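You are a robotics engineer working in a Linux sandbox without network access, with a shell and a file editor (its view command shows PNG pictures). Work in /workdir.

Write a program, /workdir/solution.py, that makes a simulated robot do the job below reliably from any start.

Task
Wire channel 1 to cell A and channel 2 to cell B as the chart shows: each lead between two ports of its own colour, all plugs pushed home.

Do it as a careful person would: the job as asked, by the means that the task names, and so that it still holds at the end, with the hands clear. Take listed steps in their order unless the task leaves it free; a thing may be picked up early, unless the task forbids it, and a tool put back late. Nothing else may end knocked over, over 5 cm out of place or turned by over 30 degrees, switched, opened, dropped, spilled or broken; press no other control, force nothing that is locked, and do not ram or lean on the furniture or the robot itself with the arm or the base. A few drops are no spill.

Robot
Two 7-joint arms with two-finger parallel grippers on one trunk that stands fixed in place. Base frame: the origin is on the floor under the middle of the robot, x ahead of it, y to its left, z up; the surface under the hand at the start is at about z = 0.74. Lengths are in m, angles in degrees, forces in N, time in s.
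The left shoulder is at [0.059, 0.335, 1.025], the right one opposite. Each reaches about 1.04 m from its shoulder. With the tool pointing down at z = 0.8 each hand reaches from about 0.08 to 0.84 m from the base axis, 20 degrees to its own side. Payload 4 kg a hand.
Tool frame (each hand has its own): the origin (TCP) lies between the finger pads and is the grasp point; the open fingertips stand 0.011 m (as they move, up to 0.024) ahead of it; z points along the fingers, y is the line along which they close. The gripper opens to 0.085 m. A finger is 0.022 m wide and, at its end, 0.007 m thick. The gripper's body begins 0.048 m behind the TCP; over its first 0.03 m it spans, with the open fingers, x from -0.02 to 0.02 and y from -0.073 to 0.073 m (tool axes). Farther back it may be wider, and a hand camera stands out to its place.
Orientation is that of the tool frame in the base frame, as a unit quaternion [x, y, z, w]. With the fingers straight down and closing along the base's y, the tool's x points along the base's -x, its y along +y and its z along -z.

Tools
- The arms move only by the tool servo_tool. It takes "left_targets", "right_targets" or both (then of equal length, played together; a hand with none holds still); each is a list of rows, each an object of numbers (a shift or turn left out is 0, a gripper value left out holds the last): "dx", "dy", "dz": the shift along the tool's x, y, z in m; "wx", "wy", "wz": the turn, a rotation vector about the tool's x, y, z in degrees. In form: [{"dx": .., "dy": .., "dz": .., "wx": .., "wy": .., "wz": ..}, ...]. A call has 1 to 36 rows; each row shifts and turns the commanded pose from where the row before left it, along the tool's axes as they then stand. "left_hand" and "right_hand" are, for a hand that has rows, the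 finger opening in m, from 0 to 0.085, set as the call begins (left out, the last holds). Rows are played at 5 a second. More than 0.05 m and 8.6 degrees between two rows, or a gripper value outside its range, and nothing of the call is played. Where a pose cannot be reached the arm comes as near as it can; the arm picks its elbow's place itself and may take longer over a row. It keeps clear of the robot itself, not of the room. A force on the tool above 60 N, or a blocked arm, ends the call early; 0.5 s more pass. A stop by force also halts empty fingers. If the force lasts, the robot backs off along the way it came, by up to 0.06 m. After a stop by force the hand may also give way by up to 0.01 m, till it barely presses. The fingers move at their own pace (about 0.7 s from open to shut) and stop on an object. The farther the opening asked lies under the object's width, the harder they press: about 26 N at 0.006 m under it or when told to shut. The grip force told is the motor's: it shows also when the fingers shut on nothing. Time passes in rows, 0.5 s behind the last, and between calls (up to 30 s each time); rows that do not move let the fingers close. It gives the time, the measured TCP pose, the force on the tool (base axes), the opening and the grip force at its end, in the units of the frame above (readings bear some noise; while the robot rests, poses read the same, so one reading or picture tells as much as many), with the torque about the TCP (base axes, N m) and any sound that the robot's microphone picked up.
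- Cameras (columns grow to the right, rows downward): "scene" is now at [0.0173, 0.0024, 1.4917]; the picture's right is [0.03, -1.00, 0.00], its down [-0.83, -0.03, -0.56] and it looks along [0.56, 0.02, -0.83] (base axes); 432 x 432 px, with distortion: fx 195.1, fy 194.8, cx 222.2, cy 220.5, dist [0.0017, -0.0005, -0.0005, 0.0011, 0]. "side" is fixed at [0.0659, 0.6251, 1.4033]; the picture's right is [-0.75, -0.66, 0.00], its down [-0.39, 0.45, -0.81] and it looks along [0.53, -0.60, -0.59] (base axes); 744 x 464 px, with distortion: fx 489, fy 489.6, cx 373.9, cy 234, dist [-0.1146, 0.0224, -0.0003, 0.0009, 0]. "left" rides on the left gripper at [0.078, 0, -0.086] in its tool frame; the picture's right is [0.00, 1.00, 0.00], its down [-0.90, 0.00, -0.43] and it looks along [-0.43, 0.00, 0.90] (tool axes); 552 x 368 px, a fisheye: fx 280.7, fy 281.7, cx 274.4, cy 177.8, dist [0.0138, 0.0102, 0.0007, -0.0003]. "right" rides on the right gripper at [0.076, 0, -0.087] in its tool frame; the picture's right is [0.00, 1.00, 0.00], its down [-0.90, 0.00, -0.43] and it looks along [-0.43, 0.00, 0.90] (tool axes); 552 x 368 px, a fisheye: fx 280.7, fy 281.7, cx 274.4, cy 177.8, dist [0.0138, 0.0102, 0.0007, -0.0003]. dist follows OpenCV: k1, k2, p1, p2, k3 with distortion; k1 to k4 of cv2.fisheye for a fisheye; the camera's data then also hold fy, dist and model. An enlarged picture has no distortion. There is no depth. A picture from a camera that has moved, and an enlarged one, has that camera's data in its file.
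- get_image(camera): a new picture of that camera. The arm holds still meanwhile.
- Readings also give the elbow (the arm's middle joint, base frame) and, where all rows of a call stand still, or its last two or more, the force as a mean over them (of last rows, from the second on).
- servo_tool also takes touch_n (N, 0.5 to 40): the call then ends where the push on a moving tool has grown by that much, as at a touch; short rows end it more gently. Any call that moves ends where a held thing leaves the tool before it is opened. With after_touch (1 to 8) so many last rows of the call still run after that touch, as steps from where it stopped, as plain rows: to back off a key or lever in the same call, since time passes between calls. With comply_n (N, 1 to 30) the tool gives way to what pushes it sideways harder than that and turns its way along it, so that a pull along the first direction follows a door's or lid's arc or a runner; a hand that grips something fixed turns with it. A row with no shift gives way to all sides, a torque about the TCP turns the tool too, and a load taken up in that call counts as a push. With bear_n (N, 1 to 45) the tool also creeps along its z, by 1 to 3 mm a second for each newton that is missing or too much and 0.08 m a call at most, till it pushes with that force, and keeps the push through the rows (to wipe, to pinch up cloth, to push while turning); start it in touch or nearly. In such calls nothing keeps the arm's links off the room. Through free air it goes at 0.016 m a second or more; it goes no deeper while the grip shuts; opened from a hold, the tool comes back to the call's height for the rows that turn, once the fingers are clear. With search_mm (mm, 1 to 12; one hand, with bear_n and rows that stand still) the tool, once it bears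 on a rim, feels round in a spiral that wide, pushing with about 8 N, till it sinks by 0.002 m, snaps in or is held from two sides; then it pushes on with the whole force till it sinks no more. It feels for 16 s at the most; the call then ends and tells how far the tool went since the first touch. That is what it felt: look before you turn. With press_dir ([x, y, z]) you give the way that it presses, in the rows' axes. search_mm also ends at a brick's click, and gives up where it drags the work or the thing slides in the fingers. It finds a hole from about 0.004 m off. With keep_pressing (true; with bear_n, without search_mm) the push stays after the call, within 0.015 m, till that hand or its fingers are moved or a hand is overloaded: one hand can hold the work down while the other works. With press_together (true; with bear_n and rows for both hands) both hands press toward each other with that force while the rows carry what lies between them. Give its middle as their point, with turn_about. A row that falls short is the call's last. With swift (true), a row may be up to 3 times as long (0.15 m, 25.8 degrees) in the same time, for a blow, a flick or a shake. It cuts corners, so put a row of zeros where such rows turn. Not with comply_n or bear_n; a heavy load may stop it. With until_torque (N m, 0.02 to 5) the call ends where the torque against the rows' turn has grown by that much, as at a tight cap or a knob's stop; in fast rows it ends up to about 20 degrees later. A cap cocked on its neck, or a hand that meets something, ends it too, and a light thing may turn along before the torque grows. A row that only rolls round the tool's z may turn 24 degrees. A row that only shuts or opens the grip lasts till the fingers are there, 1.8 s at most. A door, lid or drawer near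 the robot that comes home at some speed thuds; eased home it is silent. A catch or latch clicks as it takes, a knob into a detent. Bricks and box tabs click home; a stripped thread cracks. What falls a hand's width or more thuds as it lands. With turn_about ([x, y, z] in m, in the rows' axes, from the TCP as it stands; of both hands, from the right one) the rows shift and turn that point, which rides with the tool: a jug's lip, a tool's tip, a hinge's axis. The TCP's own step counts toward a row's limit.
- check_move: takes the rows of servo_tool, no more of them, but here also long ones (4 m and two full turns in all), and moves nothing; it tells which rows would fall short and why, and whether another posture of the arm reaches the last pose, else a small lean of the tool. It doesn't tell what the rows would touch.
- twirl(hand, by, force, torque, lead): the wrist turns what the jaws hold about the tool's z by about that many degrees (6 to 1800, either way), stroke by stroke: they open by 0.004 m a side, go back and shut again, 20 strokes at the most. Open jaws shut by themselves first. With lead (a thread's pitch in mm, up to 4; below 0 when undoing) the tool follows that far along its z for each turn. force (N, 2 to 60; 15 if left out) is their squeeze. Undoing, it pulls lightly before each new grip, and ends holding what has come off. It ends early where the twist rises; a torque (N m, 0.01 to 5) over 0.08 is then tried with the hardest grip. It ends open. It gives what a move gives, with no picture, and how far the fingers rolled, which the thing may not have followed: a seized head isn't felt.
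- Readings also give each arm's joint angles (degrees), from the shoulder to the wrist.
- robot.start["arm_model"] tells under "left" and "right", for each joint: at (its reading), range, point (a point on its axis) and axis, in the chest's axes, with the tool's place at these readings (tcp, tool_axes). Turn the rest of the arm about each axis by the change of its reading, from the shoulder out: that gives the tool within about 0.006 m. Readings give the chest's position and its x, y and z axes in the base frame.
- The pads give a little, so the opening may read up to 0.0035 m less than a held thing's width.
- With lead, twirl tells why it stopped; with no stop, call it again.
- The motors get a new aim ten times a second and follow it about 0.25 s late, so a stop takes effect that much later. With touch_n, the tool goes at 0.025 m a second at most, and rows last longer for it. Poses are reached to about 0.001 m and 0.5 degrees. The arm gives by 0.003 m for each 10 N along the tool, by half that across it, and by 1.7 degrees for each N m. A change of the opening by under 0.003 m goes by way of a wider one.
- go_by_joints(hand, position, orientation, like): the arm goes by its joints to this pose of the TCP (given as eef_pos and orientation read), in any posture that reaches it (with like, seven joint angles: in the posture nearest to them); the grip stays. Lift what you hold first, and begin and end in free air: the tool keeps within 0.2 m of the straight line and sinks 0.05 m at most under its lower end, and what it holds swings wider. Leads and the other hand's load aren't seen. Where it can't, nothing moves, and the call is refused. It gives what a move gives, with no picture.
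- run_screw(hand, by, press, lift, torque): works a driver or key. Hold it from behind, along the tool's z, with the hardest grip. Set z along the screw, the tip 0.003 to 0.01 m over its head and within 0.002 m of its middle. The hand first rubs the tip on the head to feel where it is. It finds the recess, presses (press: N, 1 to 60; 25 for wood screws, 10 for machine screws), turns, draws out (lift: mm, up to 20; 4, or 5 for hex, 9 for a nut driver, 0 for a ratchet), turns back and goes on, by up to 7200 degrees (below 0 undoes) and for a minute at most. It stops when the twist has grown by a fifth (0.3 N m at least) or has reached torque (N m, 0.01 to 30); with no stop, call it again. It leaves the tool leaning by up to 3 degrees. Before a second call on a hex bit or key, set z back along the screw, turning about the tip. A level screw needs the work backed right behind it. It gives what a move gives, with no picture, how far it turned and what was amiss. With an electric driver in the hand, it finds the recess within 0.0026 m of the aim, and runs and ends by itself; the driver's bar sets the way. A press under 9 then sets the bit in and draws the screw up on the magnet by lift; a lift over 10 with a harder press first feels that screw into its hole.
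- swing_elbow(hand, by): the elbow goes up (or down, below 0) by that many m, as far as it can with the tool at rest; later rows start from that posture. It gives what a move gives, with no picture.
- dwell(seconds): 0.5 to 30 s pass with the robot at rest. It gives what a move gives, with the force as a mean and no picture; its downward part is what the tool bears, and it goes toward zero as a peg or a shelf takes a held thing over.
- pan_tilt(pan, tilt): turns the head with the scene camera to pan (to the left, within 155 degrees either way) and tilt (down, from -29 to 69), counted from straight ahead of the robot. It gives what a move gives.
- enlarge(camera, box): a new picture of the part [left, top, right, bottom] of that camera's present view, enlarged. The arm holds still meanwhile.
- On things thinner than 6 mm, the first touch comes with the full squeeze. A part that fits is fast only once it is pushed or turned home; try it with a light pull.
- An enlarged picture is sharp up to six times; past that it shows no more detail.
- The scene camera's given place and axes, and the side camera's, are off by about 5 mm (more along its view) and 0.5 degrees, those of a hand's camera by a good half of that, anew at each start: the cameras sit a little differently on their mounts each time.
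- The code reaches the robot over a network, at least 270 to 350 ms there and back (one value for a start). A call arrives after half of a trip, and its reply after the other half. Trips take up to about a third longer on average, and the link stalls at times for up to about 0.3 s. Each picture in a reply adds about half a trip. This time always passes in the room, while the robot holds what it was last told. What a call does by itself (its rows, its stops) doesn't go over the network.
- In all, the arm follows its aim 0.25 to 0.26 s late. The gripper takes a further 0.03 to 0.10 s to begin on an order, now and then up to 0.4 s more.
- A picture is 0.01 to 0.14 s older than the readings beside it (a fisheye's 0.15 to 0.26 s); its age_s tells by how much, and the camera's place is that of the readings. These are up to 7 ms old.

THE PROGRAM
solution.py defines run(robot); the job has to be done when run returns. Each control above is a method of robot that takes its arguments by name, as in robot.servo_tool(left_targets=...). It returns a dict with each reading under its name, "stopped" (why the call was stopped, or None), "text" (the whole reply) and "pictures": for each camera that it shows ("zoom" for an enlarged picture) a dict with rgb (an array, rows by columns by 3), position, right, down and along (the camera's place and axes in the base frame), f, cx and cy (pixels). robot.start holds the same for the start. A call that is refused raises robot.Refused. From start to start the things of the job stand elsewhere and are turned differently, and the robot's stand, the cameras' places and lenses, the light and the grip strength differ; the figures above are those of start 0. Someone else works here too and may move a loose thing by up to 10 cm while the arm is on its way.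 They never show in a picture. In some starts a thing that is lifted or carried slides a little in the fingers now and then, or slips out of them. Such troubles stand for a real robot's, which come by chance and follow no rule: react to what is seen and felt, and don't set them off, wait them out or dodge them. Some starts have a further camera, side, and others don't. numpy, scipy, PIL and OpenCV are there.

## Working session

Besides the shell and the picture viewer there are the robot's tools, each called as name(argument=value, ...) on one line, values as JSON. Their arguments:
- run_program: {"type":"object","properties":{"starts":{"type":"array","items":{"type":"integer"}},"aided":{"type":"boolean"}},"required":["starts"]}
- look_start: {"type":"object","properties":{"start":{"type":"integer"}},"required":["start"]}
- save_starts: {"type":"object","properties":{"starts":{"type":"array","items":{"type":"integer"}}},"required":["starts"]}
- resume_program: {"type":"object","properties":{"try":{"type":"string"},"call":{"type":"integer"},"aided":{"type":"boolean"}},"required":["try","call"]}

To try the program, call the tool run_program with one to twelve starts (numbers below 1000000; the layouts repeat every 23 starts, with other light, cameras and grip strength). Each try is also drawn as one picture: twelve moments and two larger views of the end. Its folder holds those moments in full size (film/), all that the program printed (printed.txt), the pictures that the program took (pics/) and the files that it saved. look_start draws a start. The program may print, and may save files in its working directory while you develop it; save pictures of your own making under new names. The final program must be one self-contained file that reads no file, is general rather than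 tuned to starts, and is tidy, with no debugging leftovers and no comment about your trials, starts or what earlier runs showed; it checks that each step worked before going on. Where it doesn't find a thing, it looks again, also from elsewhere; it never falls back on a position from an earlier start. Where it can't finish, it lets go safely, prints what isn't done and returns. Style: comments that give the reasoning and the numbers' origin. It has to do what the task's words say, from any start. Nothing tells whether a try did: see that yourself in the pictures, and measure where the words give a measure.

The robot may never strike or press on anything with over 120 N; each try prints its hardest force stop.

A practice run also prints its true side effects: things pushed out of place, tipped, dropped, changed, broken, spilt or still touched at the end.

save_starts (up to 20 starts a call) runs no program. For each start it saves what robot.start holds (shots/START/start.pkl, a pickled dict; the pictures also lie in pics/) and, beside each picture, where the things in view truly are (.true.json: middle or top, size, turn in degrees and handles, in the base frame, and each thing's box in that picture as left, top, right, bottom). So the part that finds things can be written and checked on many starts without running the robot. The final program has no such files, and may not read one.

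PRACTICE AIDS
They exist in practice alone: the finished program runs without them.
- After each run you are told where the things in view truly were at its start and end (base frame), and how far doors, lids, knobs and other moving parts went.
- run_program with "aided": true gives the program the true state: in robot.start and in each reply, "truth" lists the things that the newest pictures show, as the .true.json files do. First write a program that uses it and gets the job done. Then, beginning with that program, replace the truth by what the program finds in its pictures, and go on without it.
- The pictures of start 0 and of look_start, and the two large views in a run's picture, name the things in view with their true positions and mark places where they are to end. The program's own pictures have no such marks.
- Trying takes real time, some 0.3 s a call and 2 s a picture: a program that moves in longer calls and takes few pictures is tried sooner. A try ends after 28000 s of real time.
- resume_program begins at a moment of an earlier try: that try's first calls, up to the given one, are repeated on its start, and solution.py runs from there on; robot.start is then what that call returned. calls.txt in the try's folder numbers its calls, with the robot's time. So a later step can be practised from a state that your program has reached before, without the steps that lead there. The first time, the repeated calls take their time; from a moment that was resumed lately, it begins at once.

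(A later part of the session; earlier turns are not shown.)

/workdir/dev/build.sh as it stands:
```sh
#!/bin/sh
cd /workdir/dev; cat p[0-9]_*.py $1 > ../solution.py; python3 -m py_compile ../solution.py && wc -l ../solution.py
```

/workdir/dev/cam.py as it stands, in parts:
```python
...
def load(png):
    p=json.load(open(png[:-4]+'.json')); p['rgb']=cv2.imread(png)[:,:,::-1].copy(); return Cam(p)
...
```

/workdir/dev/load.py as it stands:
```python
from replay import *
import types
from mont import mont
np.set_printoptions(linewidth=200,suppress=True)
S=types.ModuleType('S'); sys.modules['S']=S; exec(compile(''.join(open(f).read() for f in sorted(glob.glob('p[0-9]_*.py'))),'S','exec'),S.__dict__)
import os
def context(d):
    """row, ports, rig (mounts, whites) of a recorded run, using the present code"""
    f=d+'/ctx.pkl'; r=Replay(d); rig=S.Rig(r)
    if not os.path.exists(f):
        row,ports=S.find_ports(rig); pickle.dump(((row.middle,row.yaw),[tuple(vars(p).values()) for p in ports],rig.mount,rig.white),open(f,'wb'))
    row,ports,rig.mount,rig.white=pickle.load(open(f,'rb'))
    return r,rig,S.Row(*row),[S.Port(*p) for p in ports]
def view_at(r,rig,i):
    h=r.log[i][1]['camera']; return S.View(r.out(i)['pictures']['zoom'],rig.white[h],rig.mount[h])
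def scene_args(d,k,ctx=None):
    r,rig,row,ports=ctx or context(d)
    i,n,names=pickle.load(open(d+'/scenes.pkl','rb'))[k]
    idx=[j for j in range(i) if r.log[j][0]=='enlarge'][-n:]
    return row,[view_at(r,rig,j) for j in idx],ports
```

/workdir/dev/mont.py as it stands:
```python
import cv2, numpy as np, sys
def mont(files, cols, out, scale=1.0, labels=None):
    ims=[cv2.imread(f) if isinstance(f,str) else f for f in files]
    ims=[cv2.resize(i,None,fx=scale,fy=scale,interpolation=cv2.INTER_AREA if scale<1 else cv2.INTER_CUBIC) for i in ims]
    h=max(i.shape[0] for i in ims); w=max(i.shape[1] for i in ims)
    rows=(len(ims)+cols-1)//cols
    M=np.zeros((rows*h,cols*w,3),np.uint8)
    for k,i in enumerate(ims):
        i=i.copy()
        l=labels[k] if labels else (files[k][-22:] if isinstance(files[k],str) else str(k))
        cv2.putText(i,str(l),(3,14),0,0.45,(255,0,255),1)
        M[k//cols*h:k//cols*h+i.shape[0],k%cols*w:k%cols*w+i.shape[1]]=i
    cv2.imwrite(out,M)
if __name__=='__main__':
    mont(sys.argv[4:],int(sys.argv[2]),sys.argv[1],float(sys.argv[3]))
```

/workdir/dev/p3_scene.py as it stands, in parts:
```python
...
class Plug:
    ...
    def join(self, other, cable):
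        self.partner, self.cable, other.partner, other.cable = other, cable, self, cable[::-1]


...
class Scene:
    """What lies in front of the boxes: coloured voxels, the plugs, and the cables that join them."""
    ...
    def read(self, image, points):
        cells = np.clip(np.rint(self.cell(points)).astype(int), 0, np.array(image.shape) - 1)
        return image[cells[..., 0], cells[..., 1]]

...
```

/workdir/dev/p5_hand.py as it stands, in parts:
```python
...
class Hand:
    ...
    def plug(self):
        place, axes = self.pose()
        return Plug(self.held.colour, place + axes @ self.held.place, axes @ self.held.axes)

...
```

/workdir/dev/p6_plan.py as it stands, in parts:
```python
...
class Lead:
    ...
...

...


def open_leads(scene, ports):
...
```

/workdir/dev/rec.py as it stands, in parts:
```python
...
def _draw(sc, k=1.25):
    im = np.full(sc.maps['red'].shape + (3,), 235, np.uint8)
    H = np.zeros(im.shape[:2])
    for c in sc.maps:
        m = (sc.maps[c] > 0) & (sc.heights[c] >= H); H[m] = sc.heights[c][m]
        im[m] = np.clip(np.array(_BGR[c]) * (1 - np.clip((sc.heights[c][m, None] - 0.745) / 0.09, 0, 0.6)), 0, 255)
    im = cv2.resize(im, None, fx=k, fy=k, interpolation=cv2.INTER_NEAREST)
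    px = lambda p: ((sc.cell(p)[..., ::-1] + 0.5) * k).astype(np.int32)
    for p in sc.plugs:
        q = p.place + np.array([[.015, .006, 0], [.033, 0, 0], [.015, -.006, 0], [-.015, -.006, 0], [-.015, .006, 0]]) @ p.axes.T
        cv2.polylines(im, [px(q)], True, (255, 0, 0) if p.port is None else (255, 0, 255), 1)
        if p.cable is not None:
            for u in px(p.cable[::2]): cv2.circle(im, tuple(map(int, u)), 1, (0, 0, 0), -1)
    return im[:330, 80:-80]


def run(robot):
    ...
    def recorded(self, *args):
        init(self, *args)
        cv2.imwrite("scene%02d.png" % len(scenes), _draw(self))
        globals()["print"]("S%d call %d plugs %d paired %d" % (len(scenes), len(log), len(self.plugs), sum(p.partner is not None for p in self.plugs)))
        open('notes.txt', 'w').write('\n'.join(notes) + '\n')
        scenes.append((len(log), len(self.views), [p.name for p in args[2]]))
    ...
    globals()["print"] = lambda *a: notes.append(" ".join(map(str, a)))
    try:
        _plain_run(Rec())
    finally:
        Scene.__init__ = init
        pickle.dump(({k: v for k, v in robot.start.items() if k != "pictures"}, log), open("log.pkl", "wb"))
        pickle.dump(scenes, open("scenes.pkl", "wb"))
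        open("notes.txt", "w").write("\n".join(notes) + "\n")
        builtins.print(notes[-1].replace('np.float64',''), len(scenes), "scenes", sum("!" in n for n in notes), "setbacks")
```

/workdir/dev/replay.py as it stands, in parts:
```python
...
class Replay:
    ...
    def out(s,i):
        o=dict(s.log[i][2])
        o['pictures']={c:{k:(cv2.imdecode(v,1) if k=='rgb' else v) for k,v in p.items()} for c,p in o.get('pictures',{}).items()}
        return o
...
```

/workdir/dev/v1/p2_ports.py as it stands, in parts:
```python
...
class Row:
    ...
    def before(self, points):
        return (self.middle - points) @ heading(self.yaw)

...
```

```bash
        cost += around.hindrance(spot) + shortage(around.hard_room(tips, *hand))
        cost += sum(min(shortage(room_from(around.soft, place, *hand)), 1.5) for place in (tips, (tips + grasp.path[-1]) / 2))
        best = min(best, (cost, spot), key=lambda option: option[0])
    return best


def way_back(grasp, around):
    """How far a plug has to be drawn back, before it is lifted, from under what is above its pin."""
    plug, back = grasp.plug, 0.0
    place = plug.place + grasp.path[0] - grasp.path[-1]
    for balls, most in ((around.soft, 0.03), (around.hard, 0.06)):
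        x, y, z = ((balls[:, :3] - place) @ plug_axes(plug.yaw)).T
        above = (np.abs(y) < 0.012) & (z > 0.002) & (x > -0.01)
        back = max(back, min(TIP_AHEAD + 0.007 - x[above].min(initial=1.0), most))
    return back
'''
open('p4_grasp.py','w').write(s)
s=open('p1_base.py').read()
s=s.replace("from dataclasses import dataclass","from dataclasses import dataclass, replace")
open('p1_base.py','w').write(s)
EOF
cat > p5_hand.py <<'EOF'


# ------------------------------------------------------------------------------------ handling

class Setback(Exception):
    """One try at a plug did not work; the bench has to be surveyed again."""


@dataclass
class Task:
    """Take a plug, then push it into `port` or lay it on `spot`. A seated plug is only pushed."""
    cost: float
    grasp: Grasp
    port: Port = None
    spot: Plug = None
    back: float = 0.0


# From this far up the fingertips are above the seated plugs and their cables.
HOVER = 0.07
CARRY_Z = PORT_Z + 0.035
# Gaps between pin and face: one at which the ring does not show behind the plug, one to aim from.
LOOK_GAP, AIM_GAP = 0.022, 0.005
# A port holds its plug with about 8 N, so a move ends at less if it snags a cable.
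SNAG_FORCE, PUSH_FORCE = 5, 20


def tool_pose(held, plug):
    """The tool pose that brings a held plug (given in the tool frame) to the pose of `plug`."""
    axes = plug.axes @ held.axes.T
    return plug.place - axes @ held.place, axes


def in_tool(plug, pose):
    place, axes = pose
    return Plug(plug.colour, axes.T @ (plug.place - place), axes.T @ plug.axes)


def squared(held):
    """The closed fingers centre a plug between them and turn it flat to their pads."""
    pin, across = unit(held.axes[:, 0] * [1, 0, 1]), np.sign(held.axes[1, 1]) * np.array([0, 1, 0])
    return Plug(held.colour, held.place * [1, 0, 1], np.column_stack([pin, across, np.cross(pin, across)]))


class Hand:
    """One hand at work, and the pose in its tool frame of the plug that it holds."""

    def __init__(self, rig, name, row):
        self.rig, self.name, self.row = rig, name, row
        self.held = None
        self.pitch_bias = 0.0
        self.way_out = []
        self.snagged = False

    def pose(self):
        return self.rig.pose(self.name)

    def move(self, *waypoints, **options):
        return self.rig.move({self.name: list(waypoints)}, **options)

    def move_gently(self, *waypoints, force=SNAG_FORCE):
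        done = self.move(*waypoints, step=0.01, touch_n=force)
        # A sideways pull on the stopped hand comes from a taut cable.
        self.snagged |= not done and np.linalg.norm(self.rig.force(self.name)[:2]) > 2
        print("  stop", self.rig.force(self.name), self.rig.reading["stopped"][:90]) if not done else None
        return done

    def hold(self, plug):
        self.held = squared(in_tool(plug, self.pose()))

    def plug(self):
        place, axes = self.pose()
        return Plug(self.held.colour, place + axes @ self.held.place, axes @ self.held.axes)

    def pose_for(self, place, axes):
        return tool_pose(self.held, Plug(self.held.colour, place, axes))

    def pose_before(self, port, gap):
        return tool_pose(self.held, plug_at(port, PIN_LENGTH + gap))

    def check_grip(self, trouble, least=0.009, most=0.0138):
        """The pads give a little, so the 12 mm body may read up to 3 mm less."""
        if not least < self.rig.opening(self.name) < most:
            self.held = None
            raise Setback(trouble)

    def can_reach(self, task):
        grasp = task.grasp
        held = in_tool(grasp.plug, grasp.pose(grasp.path[-1]))
        goals = [task.spot] if task.spot else [plug_at(task.port, gap) for gap in (PIN_LENGTH + LOOK_GAP, -0.005)]
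        waypoints = [grasp.pose(grasp.path[0], HOVER), grasp.pose(grasp.path[0]), grasp.pose(grasp.path[-1])]
        waypoints += [tool_pose(held, goal) for goal in goals]
        rows = rows_along(self.pose(), waypoints, [2] * len(waypoints))
        try:
            return "fall short" not in self.rig.robot.check_move(**{self.name + "_targets": rows})["text"]
        except self.rig.robot.Refused:
            return False

    def perform(self, task):
        """Gives whether a plug was heard to snap home."""
        self.snagged = False
        self.take(task.grasp)
        if task.spot:
            self.shift(task.grasp.plug, task.spot)
            return False
        if task.grasp.plug.port:
            return self.push(task.port)
        self.check_held()
        self.carry(task)
        return self.insert(task.port)

    def take(self, grasp):
        rig, entry = self.rig, grasp.path[0]
        other = HANDS[self.name == "left"]
        place, axes = grasp.pose(entry, HOVER)
        # Both hands first move level, so that the one that leaves is gone before this one sinks.
        above = place + max(TABLE_Z + 0.2 - place[2], 0.03) * UP
        rig.move({self.name: [(above, axes), (place, axes)], other: [self.row.rest_pose(other)] * 2}, grip=grasp.opening)
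        self.move(grasp.pose(entry, 0.052), step=0.01)
        rig.settle(self.name, grasp.pose(entry, 0.052), 0.001)
        self.move(grasp.pose(entry), step=0.005, touch_n=4)
        if self.pose()[0][2] - grasp.pose(entry)[0][2] > 0.005:
            raise Setback("the fingers met something on the way down")
        self.way_out = [grasp.pose(tips) for tips in grasp.path[-2::-1]]
        if self.way_out:
            self.move(*[grasp.pose(tips) for tips in grasp.path[1:]], step=0.005, touch_n=SNAG_FORCE)
            if np.linalg.norm(self.pose()[0] - grasp.pose(grasp.path[-1])[0]) > 0.005:
                raise Setback("the fingers met something on the way in")
        rig.grip(self.name, 0.0)
        print("  grip", ((self.pose()[0] - grasp.pose(grasp.path[-1])[0]) * 1000).round(1), rig.opening(self.name))
        if grasp.stalk:
            # The cable is 3.6 mm thick, its sleeve up to 7 mm.
            self.check_grip("the fingers did not close on the cable", 0.001, 0.009)
        else:
            self.check_grip("the fingers did not close on the plug alone")
        self.hold(Plug(grasp.plug.colour, grasp.plug.place, plug_axes(grasp.plug.yaw, grasp.plug.pitch)))

    def check_held(self):
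        """The plug still lies at its height, so one picture tells how far along it the fingers are."""
        guess, view = self.plug(), self.rig.look(self.name, GRIP_BOX)
        seen = fit_plug([view], guess, [0.004 * guess.axes[:, 0], 0.002 * guess.axes[:, 1]])
        outline = Outline(view, seen)
        body = outline.inside(seen, [BODY])
        print("  ref", (guess.axes.T @ (seen.place - guess.place) * 1000).round(1), round(seen.misfit, 2), "own", round(body @ outline.own / body.sum(), 2), "others", round(body @ outline.others / body.sum(), 2))
        if body @ outline.own < 0.25 * body.sum():
            self.held = None
            raise Setback("the fingers hold something else than the plug")
        self.hold(seen)
        self.pitch_bias = self.sight(view).pitch - self.plug().pitch

    def sight(self, view):
        """The held plug as a view shows it. Its distance from the camera cannot be seen and is kept."""
        guess = self.plug()
        across = np.cross(unit(guess.place - view.origin), guess.axes[:, 1])
        return fit_plug([view], guess, [0.005 * across, 0.002 * guess.axes[:, 1]], (0, 8, 0))

    def shift(self, plug, spot):
        self.way_out = []
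        start = self.plug()
        if plug.port:
            self.move_gently(tool_pose(self.held, plug_at(plug.port, PIN_LENGTH + 0.01)), force=PUSH_FORCE)
        # Raised by its own thickness, the plug passes over what else lies on the bench.
        elif not self.move_gently(self.pose_for(start.place + PLUG_WIDTH * UP, start.axes)):
            raise Setback("the lead is caught")
        self.move_gently(self.pose_for(spot.place + PLUG_WIDTH * UP, spot.axes))
        self.move(self.pose_for(spot.place + 0.001 * UP, spot.axes), step=0.004, touch_n=3)
        self.held = None

    def carry(self, task):
        """Leaves by the way the fingers came in, and brings the plug before its port."""
        plug, port, path = self.plug(), task.port, task.grasp.path
        places = [plug.place + tips - path[-1] for tips in path[-2::-1]]
        low = (places or [plug.place + 0.003 * UP])[-1] - task.back * heading(plug.yaw)
        # While it turns, the pin keeps 2 cm from the faces.
        high = low + max(CARRY_Z - low[2], 0.02) * UP - max(TIP_AHEAD + 0.02 - self.row.before(low), 0) * port.inward
        place, axes = self.pose_before(port, LOOK_GAP)
        self.way_out = []
        done = self.move_gently(*[self.pose_for(spot, plug.axes) for spot in places + [low, high]],
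                                (place + (CARRY_Z - PORT_Z) * UP, axes), (place, axes))
        self.check_grip("the plug slipped out on the way")
        if not done:
            raise Setback("the lead is caught")

    def push(self, port, **search):
        """Pushes the held plug toward its port. Gives whether it was heard to snap home."""
        inward = self.pose()[1].T @ port.inward
        self.rig.servo({self.name: [self.rig.STILL] * (2 if search else 6)},
                       bear_n=PUSH_FORCE, press_dir=inward.tolist(), **search)
        reading = self.rig.reading
        print("  in", ((self.plug().along(TIP_AHEAD) - port.place) * 1000).round(1), reading.get(f"the {self.name} tool went since the first touch"), reading.get("heard"), self.rig.force(self.name), reading["t"])
        plug, snapped = self.plug(), "snap" in str(reading.get("heard"))
        # The pin's tip is known to about 3 mm, so at this depth it is in its hole.
        if snapped or plug.gap(port) < PIN_LENGTH - 0.008:
            self.held = None
        return snapped

    def insert(self, port):
        for search in (4, 7):
            # The plug may have slid in the fingers. Its pitch is seen to about 5 degrees only.
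            guess, seen = self.plug(), self.sight(self.rig.look(self.name, GRIP_BOX))
            pitch = seen.pitch - self.pitch_bias
            print("  held", (guess.axes.T @ (seen.place - guess.place) * 1000).round(1), "pitch", round(pitch, 1), round(self.pitch_bias, 1), round(seen.misfit, 2))
            self.hold(Plug(seen.colour, seen.place, plug_axes(seen.yaw, pitch if abs(pitch - guess.pitch) > 6 else guess.pitch)))
            place, axes = self.pose_before(port, -PIN_LENGTH)
            if room_from_boxes(self.row, place + FINGER_AHEAD * axes[:, 2], axes) < -0.001:
                raise Setback("held like this the plug cannot be pushed home")
            aim, held = self.pose_before(port, AIM_GAP), self.held
            self.move(aim, step=0.01)
            self.rig.settle(self.name, aim, 0.0007)
            if self.push(port, search_mm=search):
                return True
            place, axes = self.pose()
            gap = Plug(held.colour, place + axes @ held.place, axes @ held.axes).gap(port)
            if not self.held:
                return self.push_again(port, gap)
            self.check_grip("the plug slipped out at the port")
            # The pin is on the face, which tells how far it really is from the camera.
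            plug = self.plug()
            ray = plug.place - place - axes @ CAMERA_IN_TOOL
            self.hold(Plug(plug.colour, plug.place + ray * np.clip(gap - PIN_LENGTH, -0.008, 0.008) / (ray @ port.inward), plug.axes))
            self.move(self.pose_before(port, LOOK_GAP), step=0.01, rest=2)
        raise Setback("the pin did not find its hole")

    def push_again(self, port, gap):
        """A plug that went in askew jams. Let go, it lines up with the hole and can be gripped anew."""
        plug = plug_at(port, max(gap, 0))
        self.rig.grip(self.name, 0.02)
        axes = plug.axes @ tool_axes(0, TILTS[0])
        tips = tips_round(plug.along(GRIP_AT - 0.003), PLUG_WIDTH, axes)
        self.move((tips - FINGER_AHEAD * axes[:, 2], axes), step=0.005, touch_n=8)
        self.rig.grip(self.name, 0.0)
        self.check_grip("the plug fell out of its port")
        self.hold(plug)
        return self.push(port)

    def put_down(self):
        """Lowers the plug to the bench, back from the ports so that it is not under a seated one."""
        plug = self.plug()
        high = plug.place - max(0.08 - self.row.before(plug.place), 0) * heading(self.row.yaw)
        self.move(self.pose_for(high, plug_axes(plug.yaw)), step=0.005, touch_n=10)
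        place, axes = self.pose()
        self.move((place + (LYING_Z + 0.002 - self.plug().place[2]) * UP, axes), step=0.005, touch_n=3)

    def let_go(self):
        """Frees the hand and takes it up out of the cables."""
        if self.held:
            self.put_down()
        self.held = None
        self.rig.grip(self.name, self.rig.opening(self.name) + 0.009)
        if self.way_out:
            self.move_gently(*self.way_out)
        self.way_out = []
        for force in (SNAG_FORCE, SNAG_FORCE, 2 * SNAG_FORCE, 4 * SNAG_FORCE):
            place, axes = self.pose()
            clear = place + max(TABLE_Z + 0.13 - place[2], 0.02) * axes[:, 2] / min(axes[2, 2], -0.7)
            if self.move_gently((clear, axes), force=force):
                break
            # A cable has caught in the fingers' links: sinking toward its pull slackens it.
            pull = unit(self.rig.force(self.name) * [1, 1, 0] + 1e-6)
            self.move((place + 0.02 * UP + 0.02 * pull, axes), step=0.01, touch_n=SNAG_FORCE)
        place, axes = self.pose()
        self.move((place + max(TABLE_Z + 0.2 - place[2], 0.01) * UP, axes), step=0.025, rest=0)
EOF
cat > p6_plan.py <<'EOF'


# ------------------------------------------------------------------------------------ planning

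def mate_of(port, ports):
    """The port that the chart joins to this one."""
    return next(other for other in ports if other is not port and (other.hand, other.colour) == (port.hand, port.colour))


class Lead:
    """A lead that is not yet finished: its two plugs and the ports where they belong."""

    def __init__(self, plugs, ports):
        self.plugs, self.ports = plugs, ports
        self.loose = [(plug, port) for plug, port in zip(plugs, ports) if not plug.port]
        self.points = np.concatenate([part for plug in plugs for part in (balls_of(plug)[:, :3], plug.cable[:HALF_CABLE])])
        # Finished, it is an arch of the cable's length that sags to the bench within 14 cm.
        t = np.linspace(0, 1, 70)[:, None]
        start, end = (plug_at(port).along(-TAIL_BEHIND) for port in ports)
        for reach in np.arange(0.05, 0.25, 0.005):
            out = 3 * t * (1 - t) * reach
            arch = start + (end - start) * t ** 2 * (3 - 2 * t) - out * ports[0].inward
            arch -= np.interp(out, (0, 0.045, 0.10, 0.14), (0, 0.009, 0.029, 0.042)) * UP
            if np.linalg.norm(np.diff(arch, axis=0), axis=1).sum() > CABLE_LENGTH:
                break
        # Its place is foreseen to about 8 mm.
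        self.arch = cable_balls(arch, 0.008)

    def lies_on(self, other):
        """From 0 to 1, how plainly this lead is the upper one somewhere."""
        apart = self.points[:, None] - other.points
        return min(np.sum((np.linalg.norm(apart[..., :2], axis=2) < 0.0045) & (apart[..., 2] > 0.001)) / 4, 1)

    def harm_to(self, plug, scene):
        """How much harder another plug is to grasp once this lead is finished."""
        return Surroundings(scene, plug, [self]).hindrance(plug) - Surroundings(scene, plug).hindrance(plug)


def open_leads(scene, ports):
    leads, left = [], lambda thing: scene.row.left(thing.place)
    for colour in COLOURS:
        plugs = [plug for plug in scene.coloured(colour) if plug.partner]
        free = [port for port in ports if port.colour == colour and all(plug.port is not port for plug in scene.plugs)]
        leads += [Lead((plug, plug.partner), (plug.port, mate_of(plug.port, ports))) for plug in plugs
                  if plug.port and not plug.partner.port and mate_of(plug.port, ports) in free]
        # Loose leads keep their order from left to right, and so do the two plugs of each.
        loose = [(plug, plug.partner) for plug in plugs
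                 if not plug.port and not plug.partner.port and left(plug) > left(plug.partner)]
        pairs = [pair for pair in zip(free, free[1:]) if pair[0].hand == pair[1].hand]
        count = min(len(loose), len(pairs))
        matches = [list(zip(*match)) for match in itertools.product(itertools.permutations(loose, count),
                                                                    itertools.combinations(pairs, count))]
        leads += [Lead(*lead) for lead in min(matches, key=lambda match: sum(
            (sum(map(left, ends)) - sum(map(left, pair))) ** 2 for ends, pair in match))]
    return leads


def best_order(scene, leads):
    """A lead that is lifted drags along what lies on it, and a finished one covers the bench.

    So upper leads go first, then those that cover few loose plugs; a begun lead is finished first.
    """
    def harm(first, later):
        # Covered plugs count little, as they can be moved away beforehand.
        covering = sum(np.clip(first.harm_to(plug, scene), 0, 12) / 3 for plug, _ in later.loose)
        spans = [sorted(scene.row.left(np.array([plug.place, port.place]))) for plug, port in first.loose]
        sweeping = sum(low < scene.row.left(plug.place) < high for low, high in spans for plug, _ in later.loose) / 2
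        return 14 * later.lies_on(first) + 8 * (len(later.loose) < len(first.loose)) + covering + sweeping

    harms = {pair: harm(*pair) for pair in itertools.permutations(leads, 2)}
    return min(itertools.permutations(leads), key=lambda order: sum(harms[pair] for pair in itertools.combinations(order, 2)))


def shift_tasks(scene, plug, finished, tried, cost):
    """Ways to move a plug to where it is easy to grasp, also once some other leads are finished."""
    around, later = Surroundings(scene, plug), Surroundings(scene, plug, finished)
    later.soft = np.concatenate([later.soft, around.soft])
    grasps = [cable_grasp(plug, around, tried, tilt) for tilt in (0, 8) if not plug.port]
    if plug.misfit < DOUBTFUL:
        grasps += [body_grasp(plug, around, tried, tilt) for tilt in TILTS]
        if abs(wrap(plug.yaw - scene.row.yaw)) > 60:
            grasps.append(body_grasp(plug, around, tried, 0, turn=180))
    spots = [(grasp, *best_spot(grasp, later)) for grasp in grasps]
    return [Task(cost + grasp.cost + spot_cost, grasp, spot=spot) for grasp, spot_cost, spot in spots if spot]


def insert_tasks(scene, plug, port, tried, cost):
    around = Surroundings(scene, plug)
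    grasps = [body_grasp(plug, around, tried, tilt) for tilt in TILTS if plug.misfit < DOUBTFUL]
    return [Task(cost + grasp.cost, grasp, port, back=way_back(grasp, around)) for grasp in grasps]


def first_end_cost(scene, plug, port, other_port):
    """What speaks against beginning a lead with this plug."""
    left, partner = scene.row.left, plug.partner
    # Carried past its partner, the plug makes a loop in the cable; far from it, it drags it along.
    looping = (left(port.place) - left(partner.place)) * np.sign(left(port.place) - left(other_port.place)) < 0.02
    stretch = np.linalg.norm(plug_at(port).along(-TAIL_BEHIND) - partner.along(-TAIL_BEHIND)) - 0.7 * CABLE_LENGTH
    covering = scene.row.before(partner.place) < 0.07 and abs(left(port.place) - left(partner.place)) < 0.035
    return 4 * looping + max(stretch, 0) / 0.012 + 8 * covering + np.linalg.norm(port.place - plug.place) / 0.15


def lead_tasks(scene, lead, others, tried):
    """What could be done next for one lead."""
    tasks = []
    for plug, port in lead.loose:
        cost = 0 if plug.partner.port else first_end_cost(scene, plug, port, lead.ports[port is lead.ports[0]])
        tasks += insert_tasks(scene, plug, port, tried, cost)
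    direct = min([task.cost for task in tasks] + [30])
    for plug, _ in lead.loose:
        tasks += shift_tasks(scene, plug, [], tried, 8)
    # Plugs that this lead would bury are moved out of its way first.
    for other in others:
        for plug, _ in other.loose:
            if (harm := lead.harm_to(plug, scene)) > 6:
                tasks += shift_tasks(scene, plug, [each for each in [lead, *others] if each is not other], tried, direct - harm)
    return tasks


def miswired(scene, ports):
    """Seated plugs whose lead does not go, or cannot go, to the port that the chart asks for."""
    holder = {plug.port: plug for plug in scene.plugs}
    return [plug for plug in scene.plugs if plug.port and plug.partner
            and (holder.get(mate_of(plug.port, ports), plug.partner) is not plug.partner
                 or plug.partner.port not in (None, mate_of(plug.port, ports)))]


def ranked_tasks(scene, ports, tried, unsure):
    """Everything that could be done next, the best first."""
    for plug in sorted(miswired(scene, ports), key=lambda plug: abs(scene.row.left(plug.place))):
        yield from sorted(shift_tasks(scene, plug, [], tried, 0), key=lambda task: task.cost)
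    order, tasks = best_order(scene, open_leads(scene, ports)), []
    for rank, lead in enumerate(order):
        # A lead that is very hard to get at gives way to the next one.
        tasks += [replace(task, cost=task.cost + 25 * rank)
                  for task in lead_tasks(scene, lead, [other for other in order if other is not lead], tried)]
        tasks.sort(key=lambda task: task.cost)
        while tasks and tasks[0].cost < 25 * (rank + 1):
            yield tasks.pop(0)
    yield from tasks
    for plug in scene.plugs:
        if plug.port in unsure:
            yield from sorted(insert_tasks(scene, plug, plug.port, [], 0), key=lambda task: task.cost)


def choose(hands, row, tasks):
    """The first task that a hand can reach, with that hand. A port's own hand has measured it."""
    for task in itertools.islice(tasks, 60):
        on_left = row.left((task.port or task.grasp.plug).place) > 0
        for hand in hands if on_left else hands[::-1]:
            if hand.can_reach(task):
                return hand, task
        print("  unreachable", round(task.grasp.plug.yaw), round(task.cost))
    return None, None


# ------------------------------------------------------------------------------------- the job

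# Twelve plugs take twelve rounds; the rest is for clearing the way and for second tries.
MOST_ROUNDS = 50
# The survey sees a seated plug's gap to about 2.5 mm.
HOME_GAP = 0.0032
SECOND_LOOKS = ((0.05, 0.05), (-0.03, -0.06), (0.07, -0.04), (-0.02, 0.08))


def faults(scene, ports):
    gaps = {plug.port: plug.gap(plug.port) for plug in scene.plugs if plug.port}
    return ([f"the {port.name} is empty" for port in ports if port not in gaps]
            + [f"the plug in the {port.name} is not home" for port, gap in gaps.items() if gap > HOME_GAP]
            + [f"the lead in the {plug.port.name} goes elsewhere" for plug in miswired(scene, ports)])


def wire(rig, hands, row, ports):
    """Works until a survey shows the wiring complete; gives what is still amiss."""
    tried, unsure, pushes, idle = [], set(), [], 0
    for count in itertools.count():
        scene = survey(rig, row, ports, SECOND_LOOKS[count % len(SECOND_LOOKS)])
        seated = {plug.port: plug for plug in scene.plugs if plug.port}
        unsure |= {port for port, plug in seated.items() if plug.gap(port) > HOME_GAP and pushes.count(port) < 3}
        unsure &= set(seated)
        hand, task = choose(hands, row, ranked_tasks(scene, ports, tried, unsure))
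        idle = 0 if task else idle + 1
        if count == MOST_ROUNDS or idle > len(SECOND_LOOKS) or not (task or faults(scene, ports)):
            print("gaps", [round(float(plug.gap(port)) * 1000, 1) for port, plug in seated.items()])
            return faults(scene, ports)
        if not task:
            continue
        grasp = task.grasp; plug = grasp.plug
        print("T", task.port.name.replace(" port of", "").replace("channel ", "ch") if task.port else plug.colour + " shift", "PUSH" * bool(plug.port), hand.name, "from %.0f %.0f z%.0f yaw %.0f p%.0f" % (row.before(plug.place) * 1000, row.left(plug.place) * 1000, (plug.place[2] - TABLE_Z) * 1000, plug.yaw, plug.pitch),
              "to %.0f %.0f yaw %.0f" % (row.before(task.spot.place) * 1000, row.left(task.spot.place) * 1000, task.spot.yaw) if task.spot else "", "cost %.0f/%.0f" % (task.cost, grasp.cost),
              "tilt", round(np.degrees(np.arccos(-grasp.axes[2, 2]))), "open", round(grasp.opening * 1000), "entry", (plug.axes.T @ (grasp.path[0] - plug.place) * 1000).round()[:2], "back", round(task.back * 1000), "stalk", round(grasp.stalk * 1000))
        tried.append(task.grasp.path[0])
        try:
            snapped = hand.perform(task)
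            if task.grasp.plug.port:
                pushes.append(task.port)
                unsure.discard(task.port)
            elif task.port and not snapped:
                unsure.add(task.port)
            if snapped:
                tried.pop()
        except Setback as setback:
            print("  !", setback)
        hand.let_go()
        # A snagged cable may have drawn a plug out by less than the survey sees.
        if hand.snagged:
            unsure |= {port for port in seated if abs(row.left(port.place) - row.left(hand.pose()[0])) < 0.22}


def run(robot):
    rig = Rig(robot)
    hands = []
    try:
        row, ports = find_ports(rig)
        hands = [Hand(rig, name, row) for name in HANDS]
        amiss = wire(rig, hands, row, ports)
    except (GiveUp, robot.Refused) as trouble:
        amiss = [f"the wiring was broken off: {trouble}"]
        for hand in hands:
            if hand.pose()[0][2] < TABLE_Z + 0.15:
                hand.let_go()
    print("Not done: " + "; ".join(amiss) if amiss else "All twelve plugs are home.")
EOF
cat > t11.py <<'EOF'
from load import *
import itertools
for a in sys.argv[1:]:
    d,ks=a.split(':'); d='../runs/'+d; ctx=context(d)
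    for k in map(int,ks.split(',')):
        args=scene_args(d,k,ctx); sc=S.Scene(*args); t1=time.time(); row=sc.row
        O=S.best_order(sc,S.open_leads(sc,ctx[3])); M=list(itertools.islice(S.ranked_tasks(sc,ctx[3],[],set()),int(os.environ.get('N',2)))); print(a,k,'%.1fs'%(time.time()-t1),len(sc.plugs),' '.join(l.ports[0].hand[0]+l.ports[0].colour[0].upper() for l in O))
        for t in M:
            g=t.grasp;p=g.plug
            print('   ',t.port.name[:22] if t.port else p.colour+' shift','%.0f/%.0f from %.0f %.0f yaw %.0f'%(t.cost,g.cost,row.before(p.place)*1e3,row.left(p.place)*1e3,p.yaw),'to %.0f %.0f yaw %.0f'%(row.before(t.spot.place)*1e3,row.left(t.spot.place)*1e3,t.spot.yaw) if t.spot else '',g.opening,(p.axes.T@(g.path[0]-p.place)*1000).round()[:2],'stalk',round(g.stalk*1e3))
EOF
export OMP_NUM_THREADS=1 OPENBLAS_NUM_THREADS=1; ./build.sh rec.py; (N=1 python3 t11.py 010_start{0,7,8,17,18,20,3,12}:0 > /tmp/a.txt 2>&1 &) ; N=1 python3 t11.py 010_start0:11 010_start7:10,13 010_start8:10 010_start17:10 010_start18:7 010_start20:14 010_start12:14; sleep 3; cat /tmp/a.txt
```

```text
1591 ../solution.py
010_start0:11 11 2.5s 12 lY
    yellow shift 21/8 from 29 87 yaw -32 to 90 17 yaw -0 0.018 [-50.  37.] stalk 25
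010_start7:10,13 10 1.2s 12 rG lR
    green shift 18/8 from 35 -279 yaw -40 to 75 -299 yaw -0 0.018 [-60. -37.] stalk 35
010_start7:10,13 13 1.0s 12 rG
    green shift 18/8 from 39 -281 yaw -46 to 75 -291 yaw -0 0.018 [-60. -37.] stalk 35
010_start8:10 10 2.0s 12 lG
    green port of cell A 9/8 from 152 182 yaw -2  0.02 [-13.   0.] stalk 0
010_start17:10 10 2.2s 12 lR
    red shift 16/5 from 29 76 yaw -35 to 75 16 yaw -0 0.018 [-70.   0.] stalk 45
010_start18:7 7 0.9s 12 rR lR rY
    red shift 18/6 from 49 149 yaw 48 to 75 159 yaw 25 0.018 [-30.  -0.] stalk 5
010_start20:14 14 1.6s 12 lY
    yellow shift 15/4 from 43 -69 yaw -76 to 75 -19 yaw -0 0.018 [-55.   0.] stalk 30
010_start12:14 14 1.1s 12 rR lY lR
    red port of channel 2 7/7 from 49 4 yaw 67  0.026 [-13.  -0.] stalk 0
010_start0:0 0 3.5s 12 lR lG rG rR lY rY
    yellow shift -15/0 from 50 88 yaw -27 to 105 38 yaw -0 0.026 [-3.  0.] stalk 0
010_start7:0 0 1.6s 12 lR lG rG lY rY rR
    red port of channel 1 1/0 from 89 129 yaw -14  0.026 [-3.  0.] stalk 0
010_start8:0 0 1.0s 12 lY lG lR rY rR rG
    yellow port of channel 1/0 from 58 105 yaw -16  0.026 [-3.  0.] stalk 0
010_start17:0 0 1.9s 12 lG lR lY rY rG rR
    red shift -3/0 from 59 151 yaw -21 to 90 151 yaw -0 0.026 [-3.  0.] stalk 0
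010_start18:0 0 3.2s 12 lY lG lR rY rG rR
    red shift -2/1 from 125 165 yaw 8 to 75 155 yaw -0 0.017 [-3. -0.] stalk 0
010_start20:0 0 1.0s 12 lR lG lY rR rY rG
    red port of channel 1 1/0 from 126 107 yaw -21  0.026 [-3. -0.] stalk 0
010_start3:0 0 1.0s 12 lG lR lY rY rG rR
    green port of channel  1/0 from 101 229 yaw 4  0.026 [-3.  0.] stalk 0
010_start12:0 0 4.0s 12 lR lY lG rY rG rR
    yellow shift -15/0 from 29 99 yaw -27 to 75 39 yaw -0 0.026 [-3. -0.] stalk 0
```

```bash
cd /workdir/dev; export OMP_NUM_THREADS=1 OPENBLAS_NUM_THREADS=1; cat > t17.py <<'EOF'
from load import *
import itertools
for d in sys.argv[1:]:
    d='../runs/'+d; ctx=context(d); sc=S.Scene(*scene_args(d,0,ctx)); row=sc.row
    L=S.open_leads(sc,ctx[3]); nm=lambda l:l.ports[0].hand[0]+l.ports[0].colour[0].upper()
    for a,b in itertools.combinations(L,2):
        ap=a.points[:,None]-b.points; i,j=np.nonzero(np.linalg.norm(ap[...,:2],axis=2)<0.0045)
        if len(i):
            o=np.argsort(row.before(a.points[i]))
            print(d[-7:],nm(a),'-',nm(b),' '.join('%.0f:%+.0f'%(row.before(a.points[i[k]])*1e3,ap[i[k],j[k],2]*1e3) for k in o[::1+len(o)//14]))
EOF
python3 t17.py 010_start{0,3,7,8,17,18,20}; python3 - <<'EOF'
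from load import *
ims=[]
for d,k in (('010_start18',2),('010_start18',3)):
    r=Replay('../runs/'+d); i=pickle.load(open('../runs/'+d+'/scenes.pkl','rb'))[0][0]
    idx=[j for j in range(i) if r.log[j][0]=='enlarge'][-6:]
    im=r.out(idx[k])['pictures']['zoom']['rgb'][::-1,::-1,::-1].copy(); ims.append(im[180:,100:-60])
mont(ims,2,'m.png',1.6)
EOF
```

```text
_start0 lR - lY 152:+4 157:+3 162:+3 167:+3 217:-4 217:-4 217:-4 217:-4
_start0 rR - rY 131:+3 135:+3 135:+3 173:+4 177:+3 177:+3 177:+4 177:+4 181:+3 218:+3 218:+3 221:+3
_start3 rR - lY 170:+3 180:+3 185:+3 226:-3 231:-3 236:-4 239:-1 241:-4 244:-4 249:-4 254:-4
_start7 lR - lG 109:+6 113:+6 117:+7 117:+6 152:+3 170:+3 175:+3 207:+4
_start8 lR - lG 232:-3 232:-3 232:-3 232:-3
_start8 lG - lY 150:-1
start17 lR - lG 162:+2 167:+2 167:+2 171:+2 171:+2 176:+2 176:+2 181:+2 211:-1 211:-1 216:-1 216:-1 221:-1
start18 lR - lG 181:+3 186:+3 191:+3 196:+3 201:+3 261:-4 261:-4 261:-4
start18 lR - lY 90:+4
start18 rR - rG 179:-3 184:-3 189:-3 194:-3 194:-3
start18 rR - rY 141:-6 149:-6 157:-6 161:-6 165:-6 174:-6 184:-7 189:-7 194:-7
start18 rG - rY 119:-4 123:-4 174:-3 178:-3 187:-4 192:-4 192:-4 196:-4 196:-4 199:-4
start20 rR - lY 92:+5 96:+5 100:+5 104:+6 107:+6 111:+6 206:-2 211:-4 216:-4
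start20 rR - rY 173:+4 177:+4 177:+4 182:+4 187:+4 216:+4 216:+4 220:+4
start20 lY - rY 195:+1 199:+1 199:+1
```

View /workdir/dev/m.png

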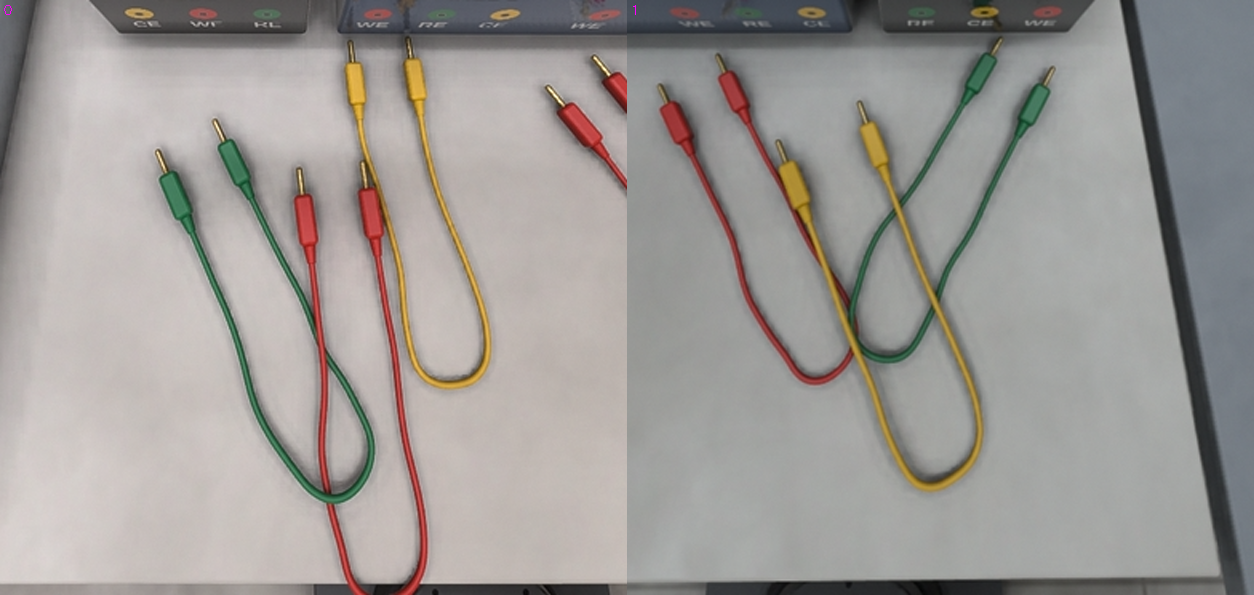

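```bash
cd /workdir/dev; python3 - <<'EOF'
s=open('p6_plan.py').read()
old=s[s.index("    def lies_on("):s.index("    def harm_to(")]
new='''    def lies_on(self, other):
        """From 0 to 1. Leads may be woven; what counts most is who is on top close to its plugs."""
        apart = self.points[:, None] - other.points
        crossings = self.points[np.nonzero((np.linalg.norm(apart[..., :2], axis=2) < 0.0045) & (apart[..., 2] > 0.001))[0]]
        nearest = min(np.linalg.norm(crossings - plug.place, axis=1).min(initial=1.0) for plug in self.plugs)
        return min(len(crossings) / 3, 1) * np.interp(nearest, (0.08, 0.18), (1, 0.4))

'''
s=s.replace(old,new).replace("14 * later.lies_on(first)","16 * later.lies_on(first)")
open('p6_plan.py','w').write(s)
s=open('rec.py').read()
s=s.replace('''builtins.print(notes[-1].replace('np.float64',''), len(scenes), "scenes", sum("!" in n for n in notes), "setbacks")''','''builtins.print(notes[-1][:150], sum(n.startswith("T") for n in notes), "tasks", sum("!" in n for n in notes), "setbacks")''')
s=s.replace('''globals()["print"]("S%d call %d plugs %d paired %d" % (len(scenes), len(log), len(self.plugs), sum(p.partner is not None for p in self.plugs)))''','''globals()["print"]("S%d call %d plugs %d sure %d seated %d paired %d" % (len(scenes), len(log), len(self.plugs), sum(p.misfit < DOUBTFUL for p in self.plugs), sum(p.port is not None for p in self.plugs), sum(p.partner is not None for p in self.plugs)))''')
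s=s.replace("for u in px(p.cable[::2])","for u in px(p.cable[:HALF_CABLE:2])")
open('rec.py','w').write(s)
EOF
./build.sh rec.py; python3 -m pyflakes ../solution.py 2>&1 | head; export OMP_NUM_THREADS=1; N=1 python3 t11.py 010_start{17,18,20}:0; cat > sm.py <<'EOF'
import sys,re
for d in sys.argv[1:]:
    print('==',d); cur=''
    for l in open('/workdir/runs/%s/notes.txt'%d):
        l=l.rstrip()
        if l.startswith('S'):
            w=l.split()
            if cur: print(cur)
            cur=w[0]+('' if w[4]==w[6]==w[10]=='12' else '(%s/%s/%s)'%(w[4],w[6],w[10]))+':'+w[8]
        elif l.startswith('T'): cur+=re.sub(r' +',' ',l[1:]).replace(' back 0','').replace(' stalk 0','').replace(' z6 ',' ').replace(' p0 ',' ').replace(' p-0 ',' ').replace(' tilt 18','').replace(' open 26','').replace(' entry [-3. 0.]','').replace(' entry [-3. -0.]','').replace('from ','').replace('cost ','c')
        elif l.startswith('  in'): cur+=' +' if 'snap' in l else ' [no snap %s]'%l.split('[')[1].split()[0]
        elif l.startswith('  stop'): cur+=' STOP'+l[6:l.index(']')+1]
        elif l.startswith(('  !','  unreach')): cur+=l[1:]
        elif not l.startswith(' '): cur+=' | '+l
    print(cur)
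EOF
```

```text
1593 ../solution.py
python3.13: No module named pyflakes
010_start17:0 0 2.1s 12 lR lG lY rY rG rR
    green shift -16/0 from 43 247 yaw 9 to 75 307 yaw -0 0.026 [-3. -0.] stalk 0
010_start18:0 0 5.3s 12 lR lY lG rY rG rR
    yellow shift -12/0 from 38 129 yaw 4 to 75 159 yaw -0 0.026 [-3.  0.] stalk 0
010_start20:0 0 1.3s 12 lR rR lG lY rY rG
    red port of channel 1 1/0 from 126 107 yaw -21  0.026 [-3. -0.] stalk 0
```

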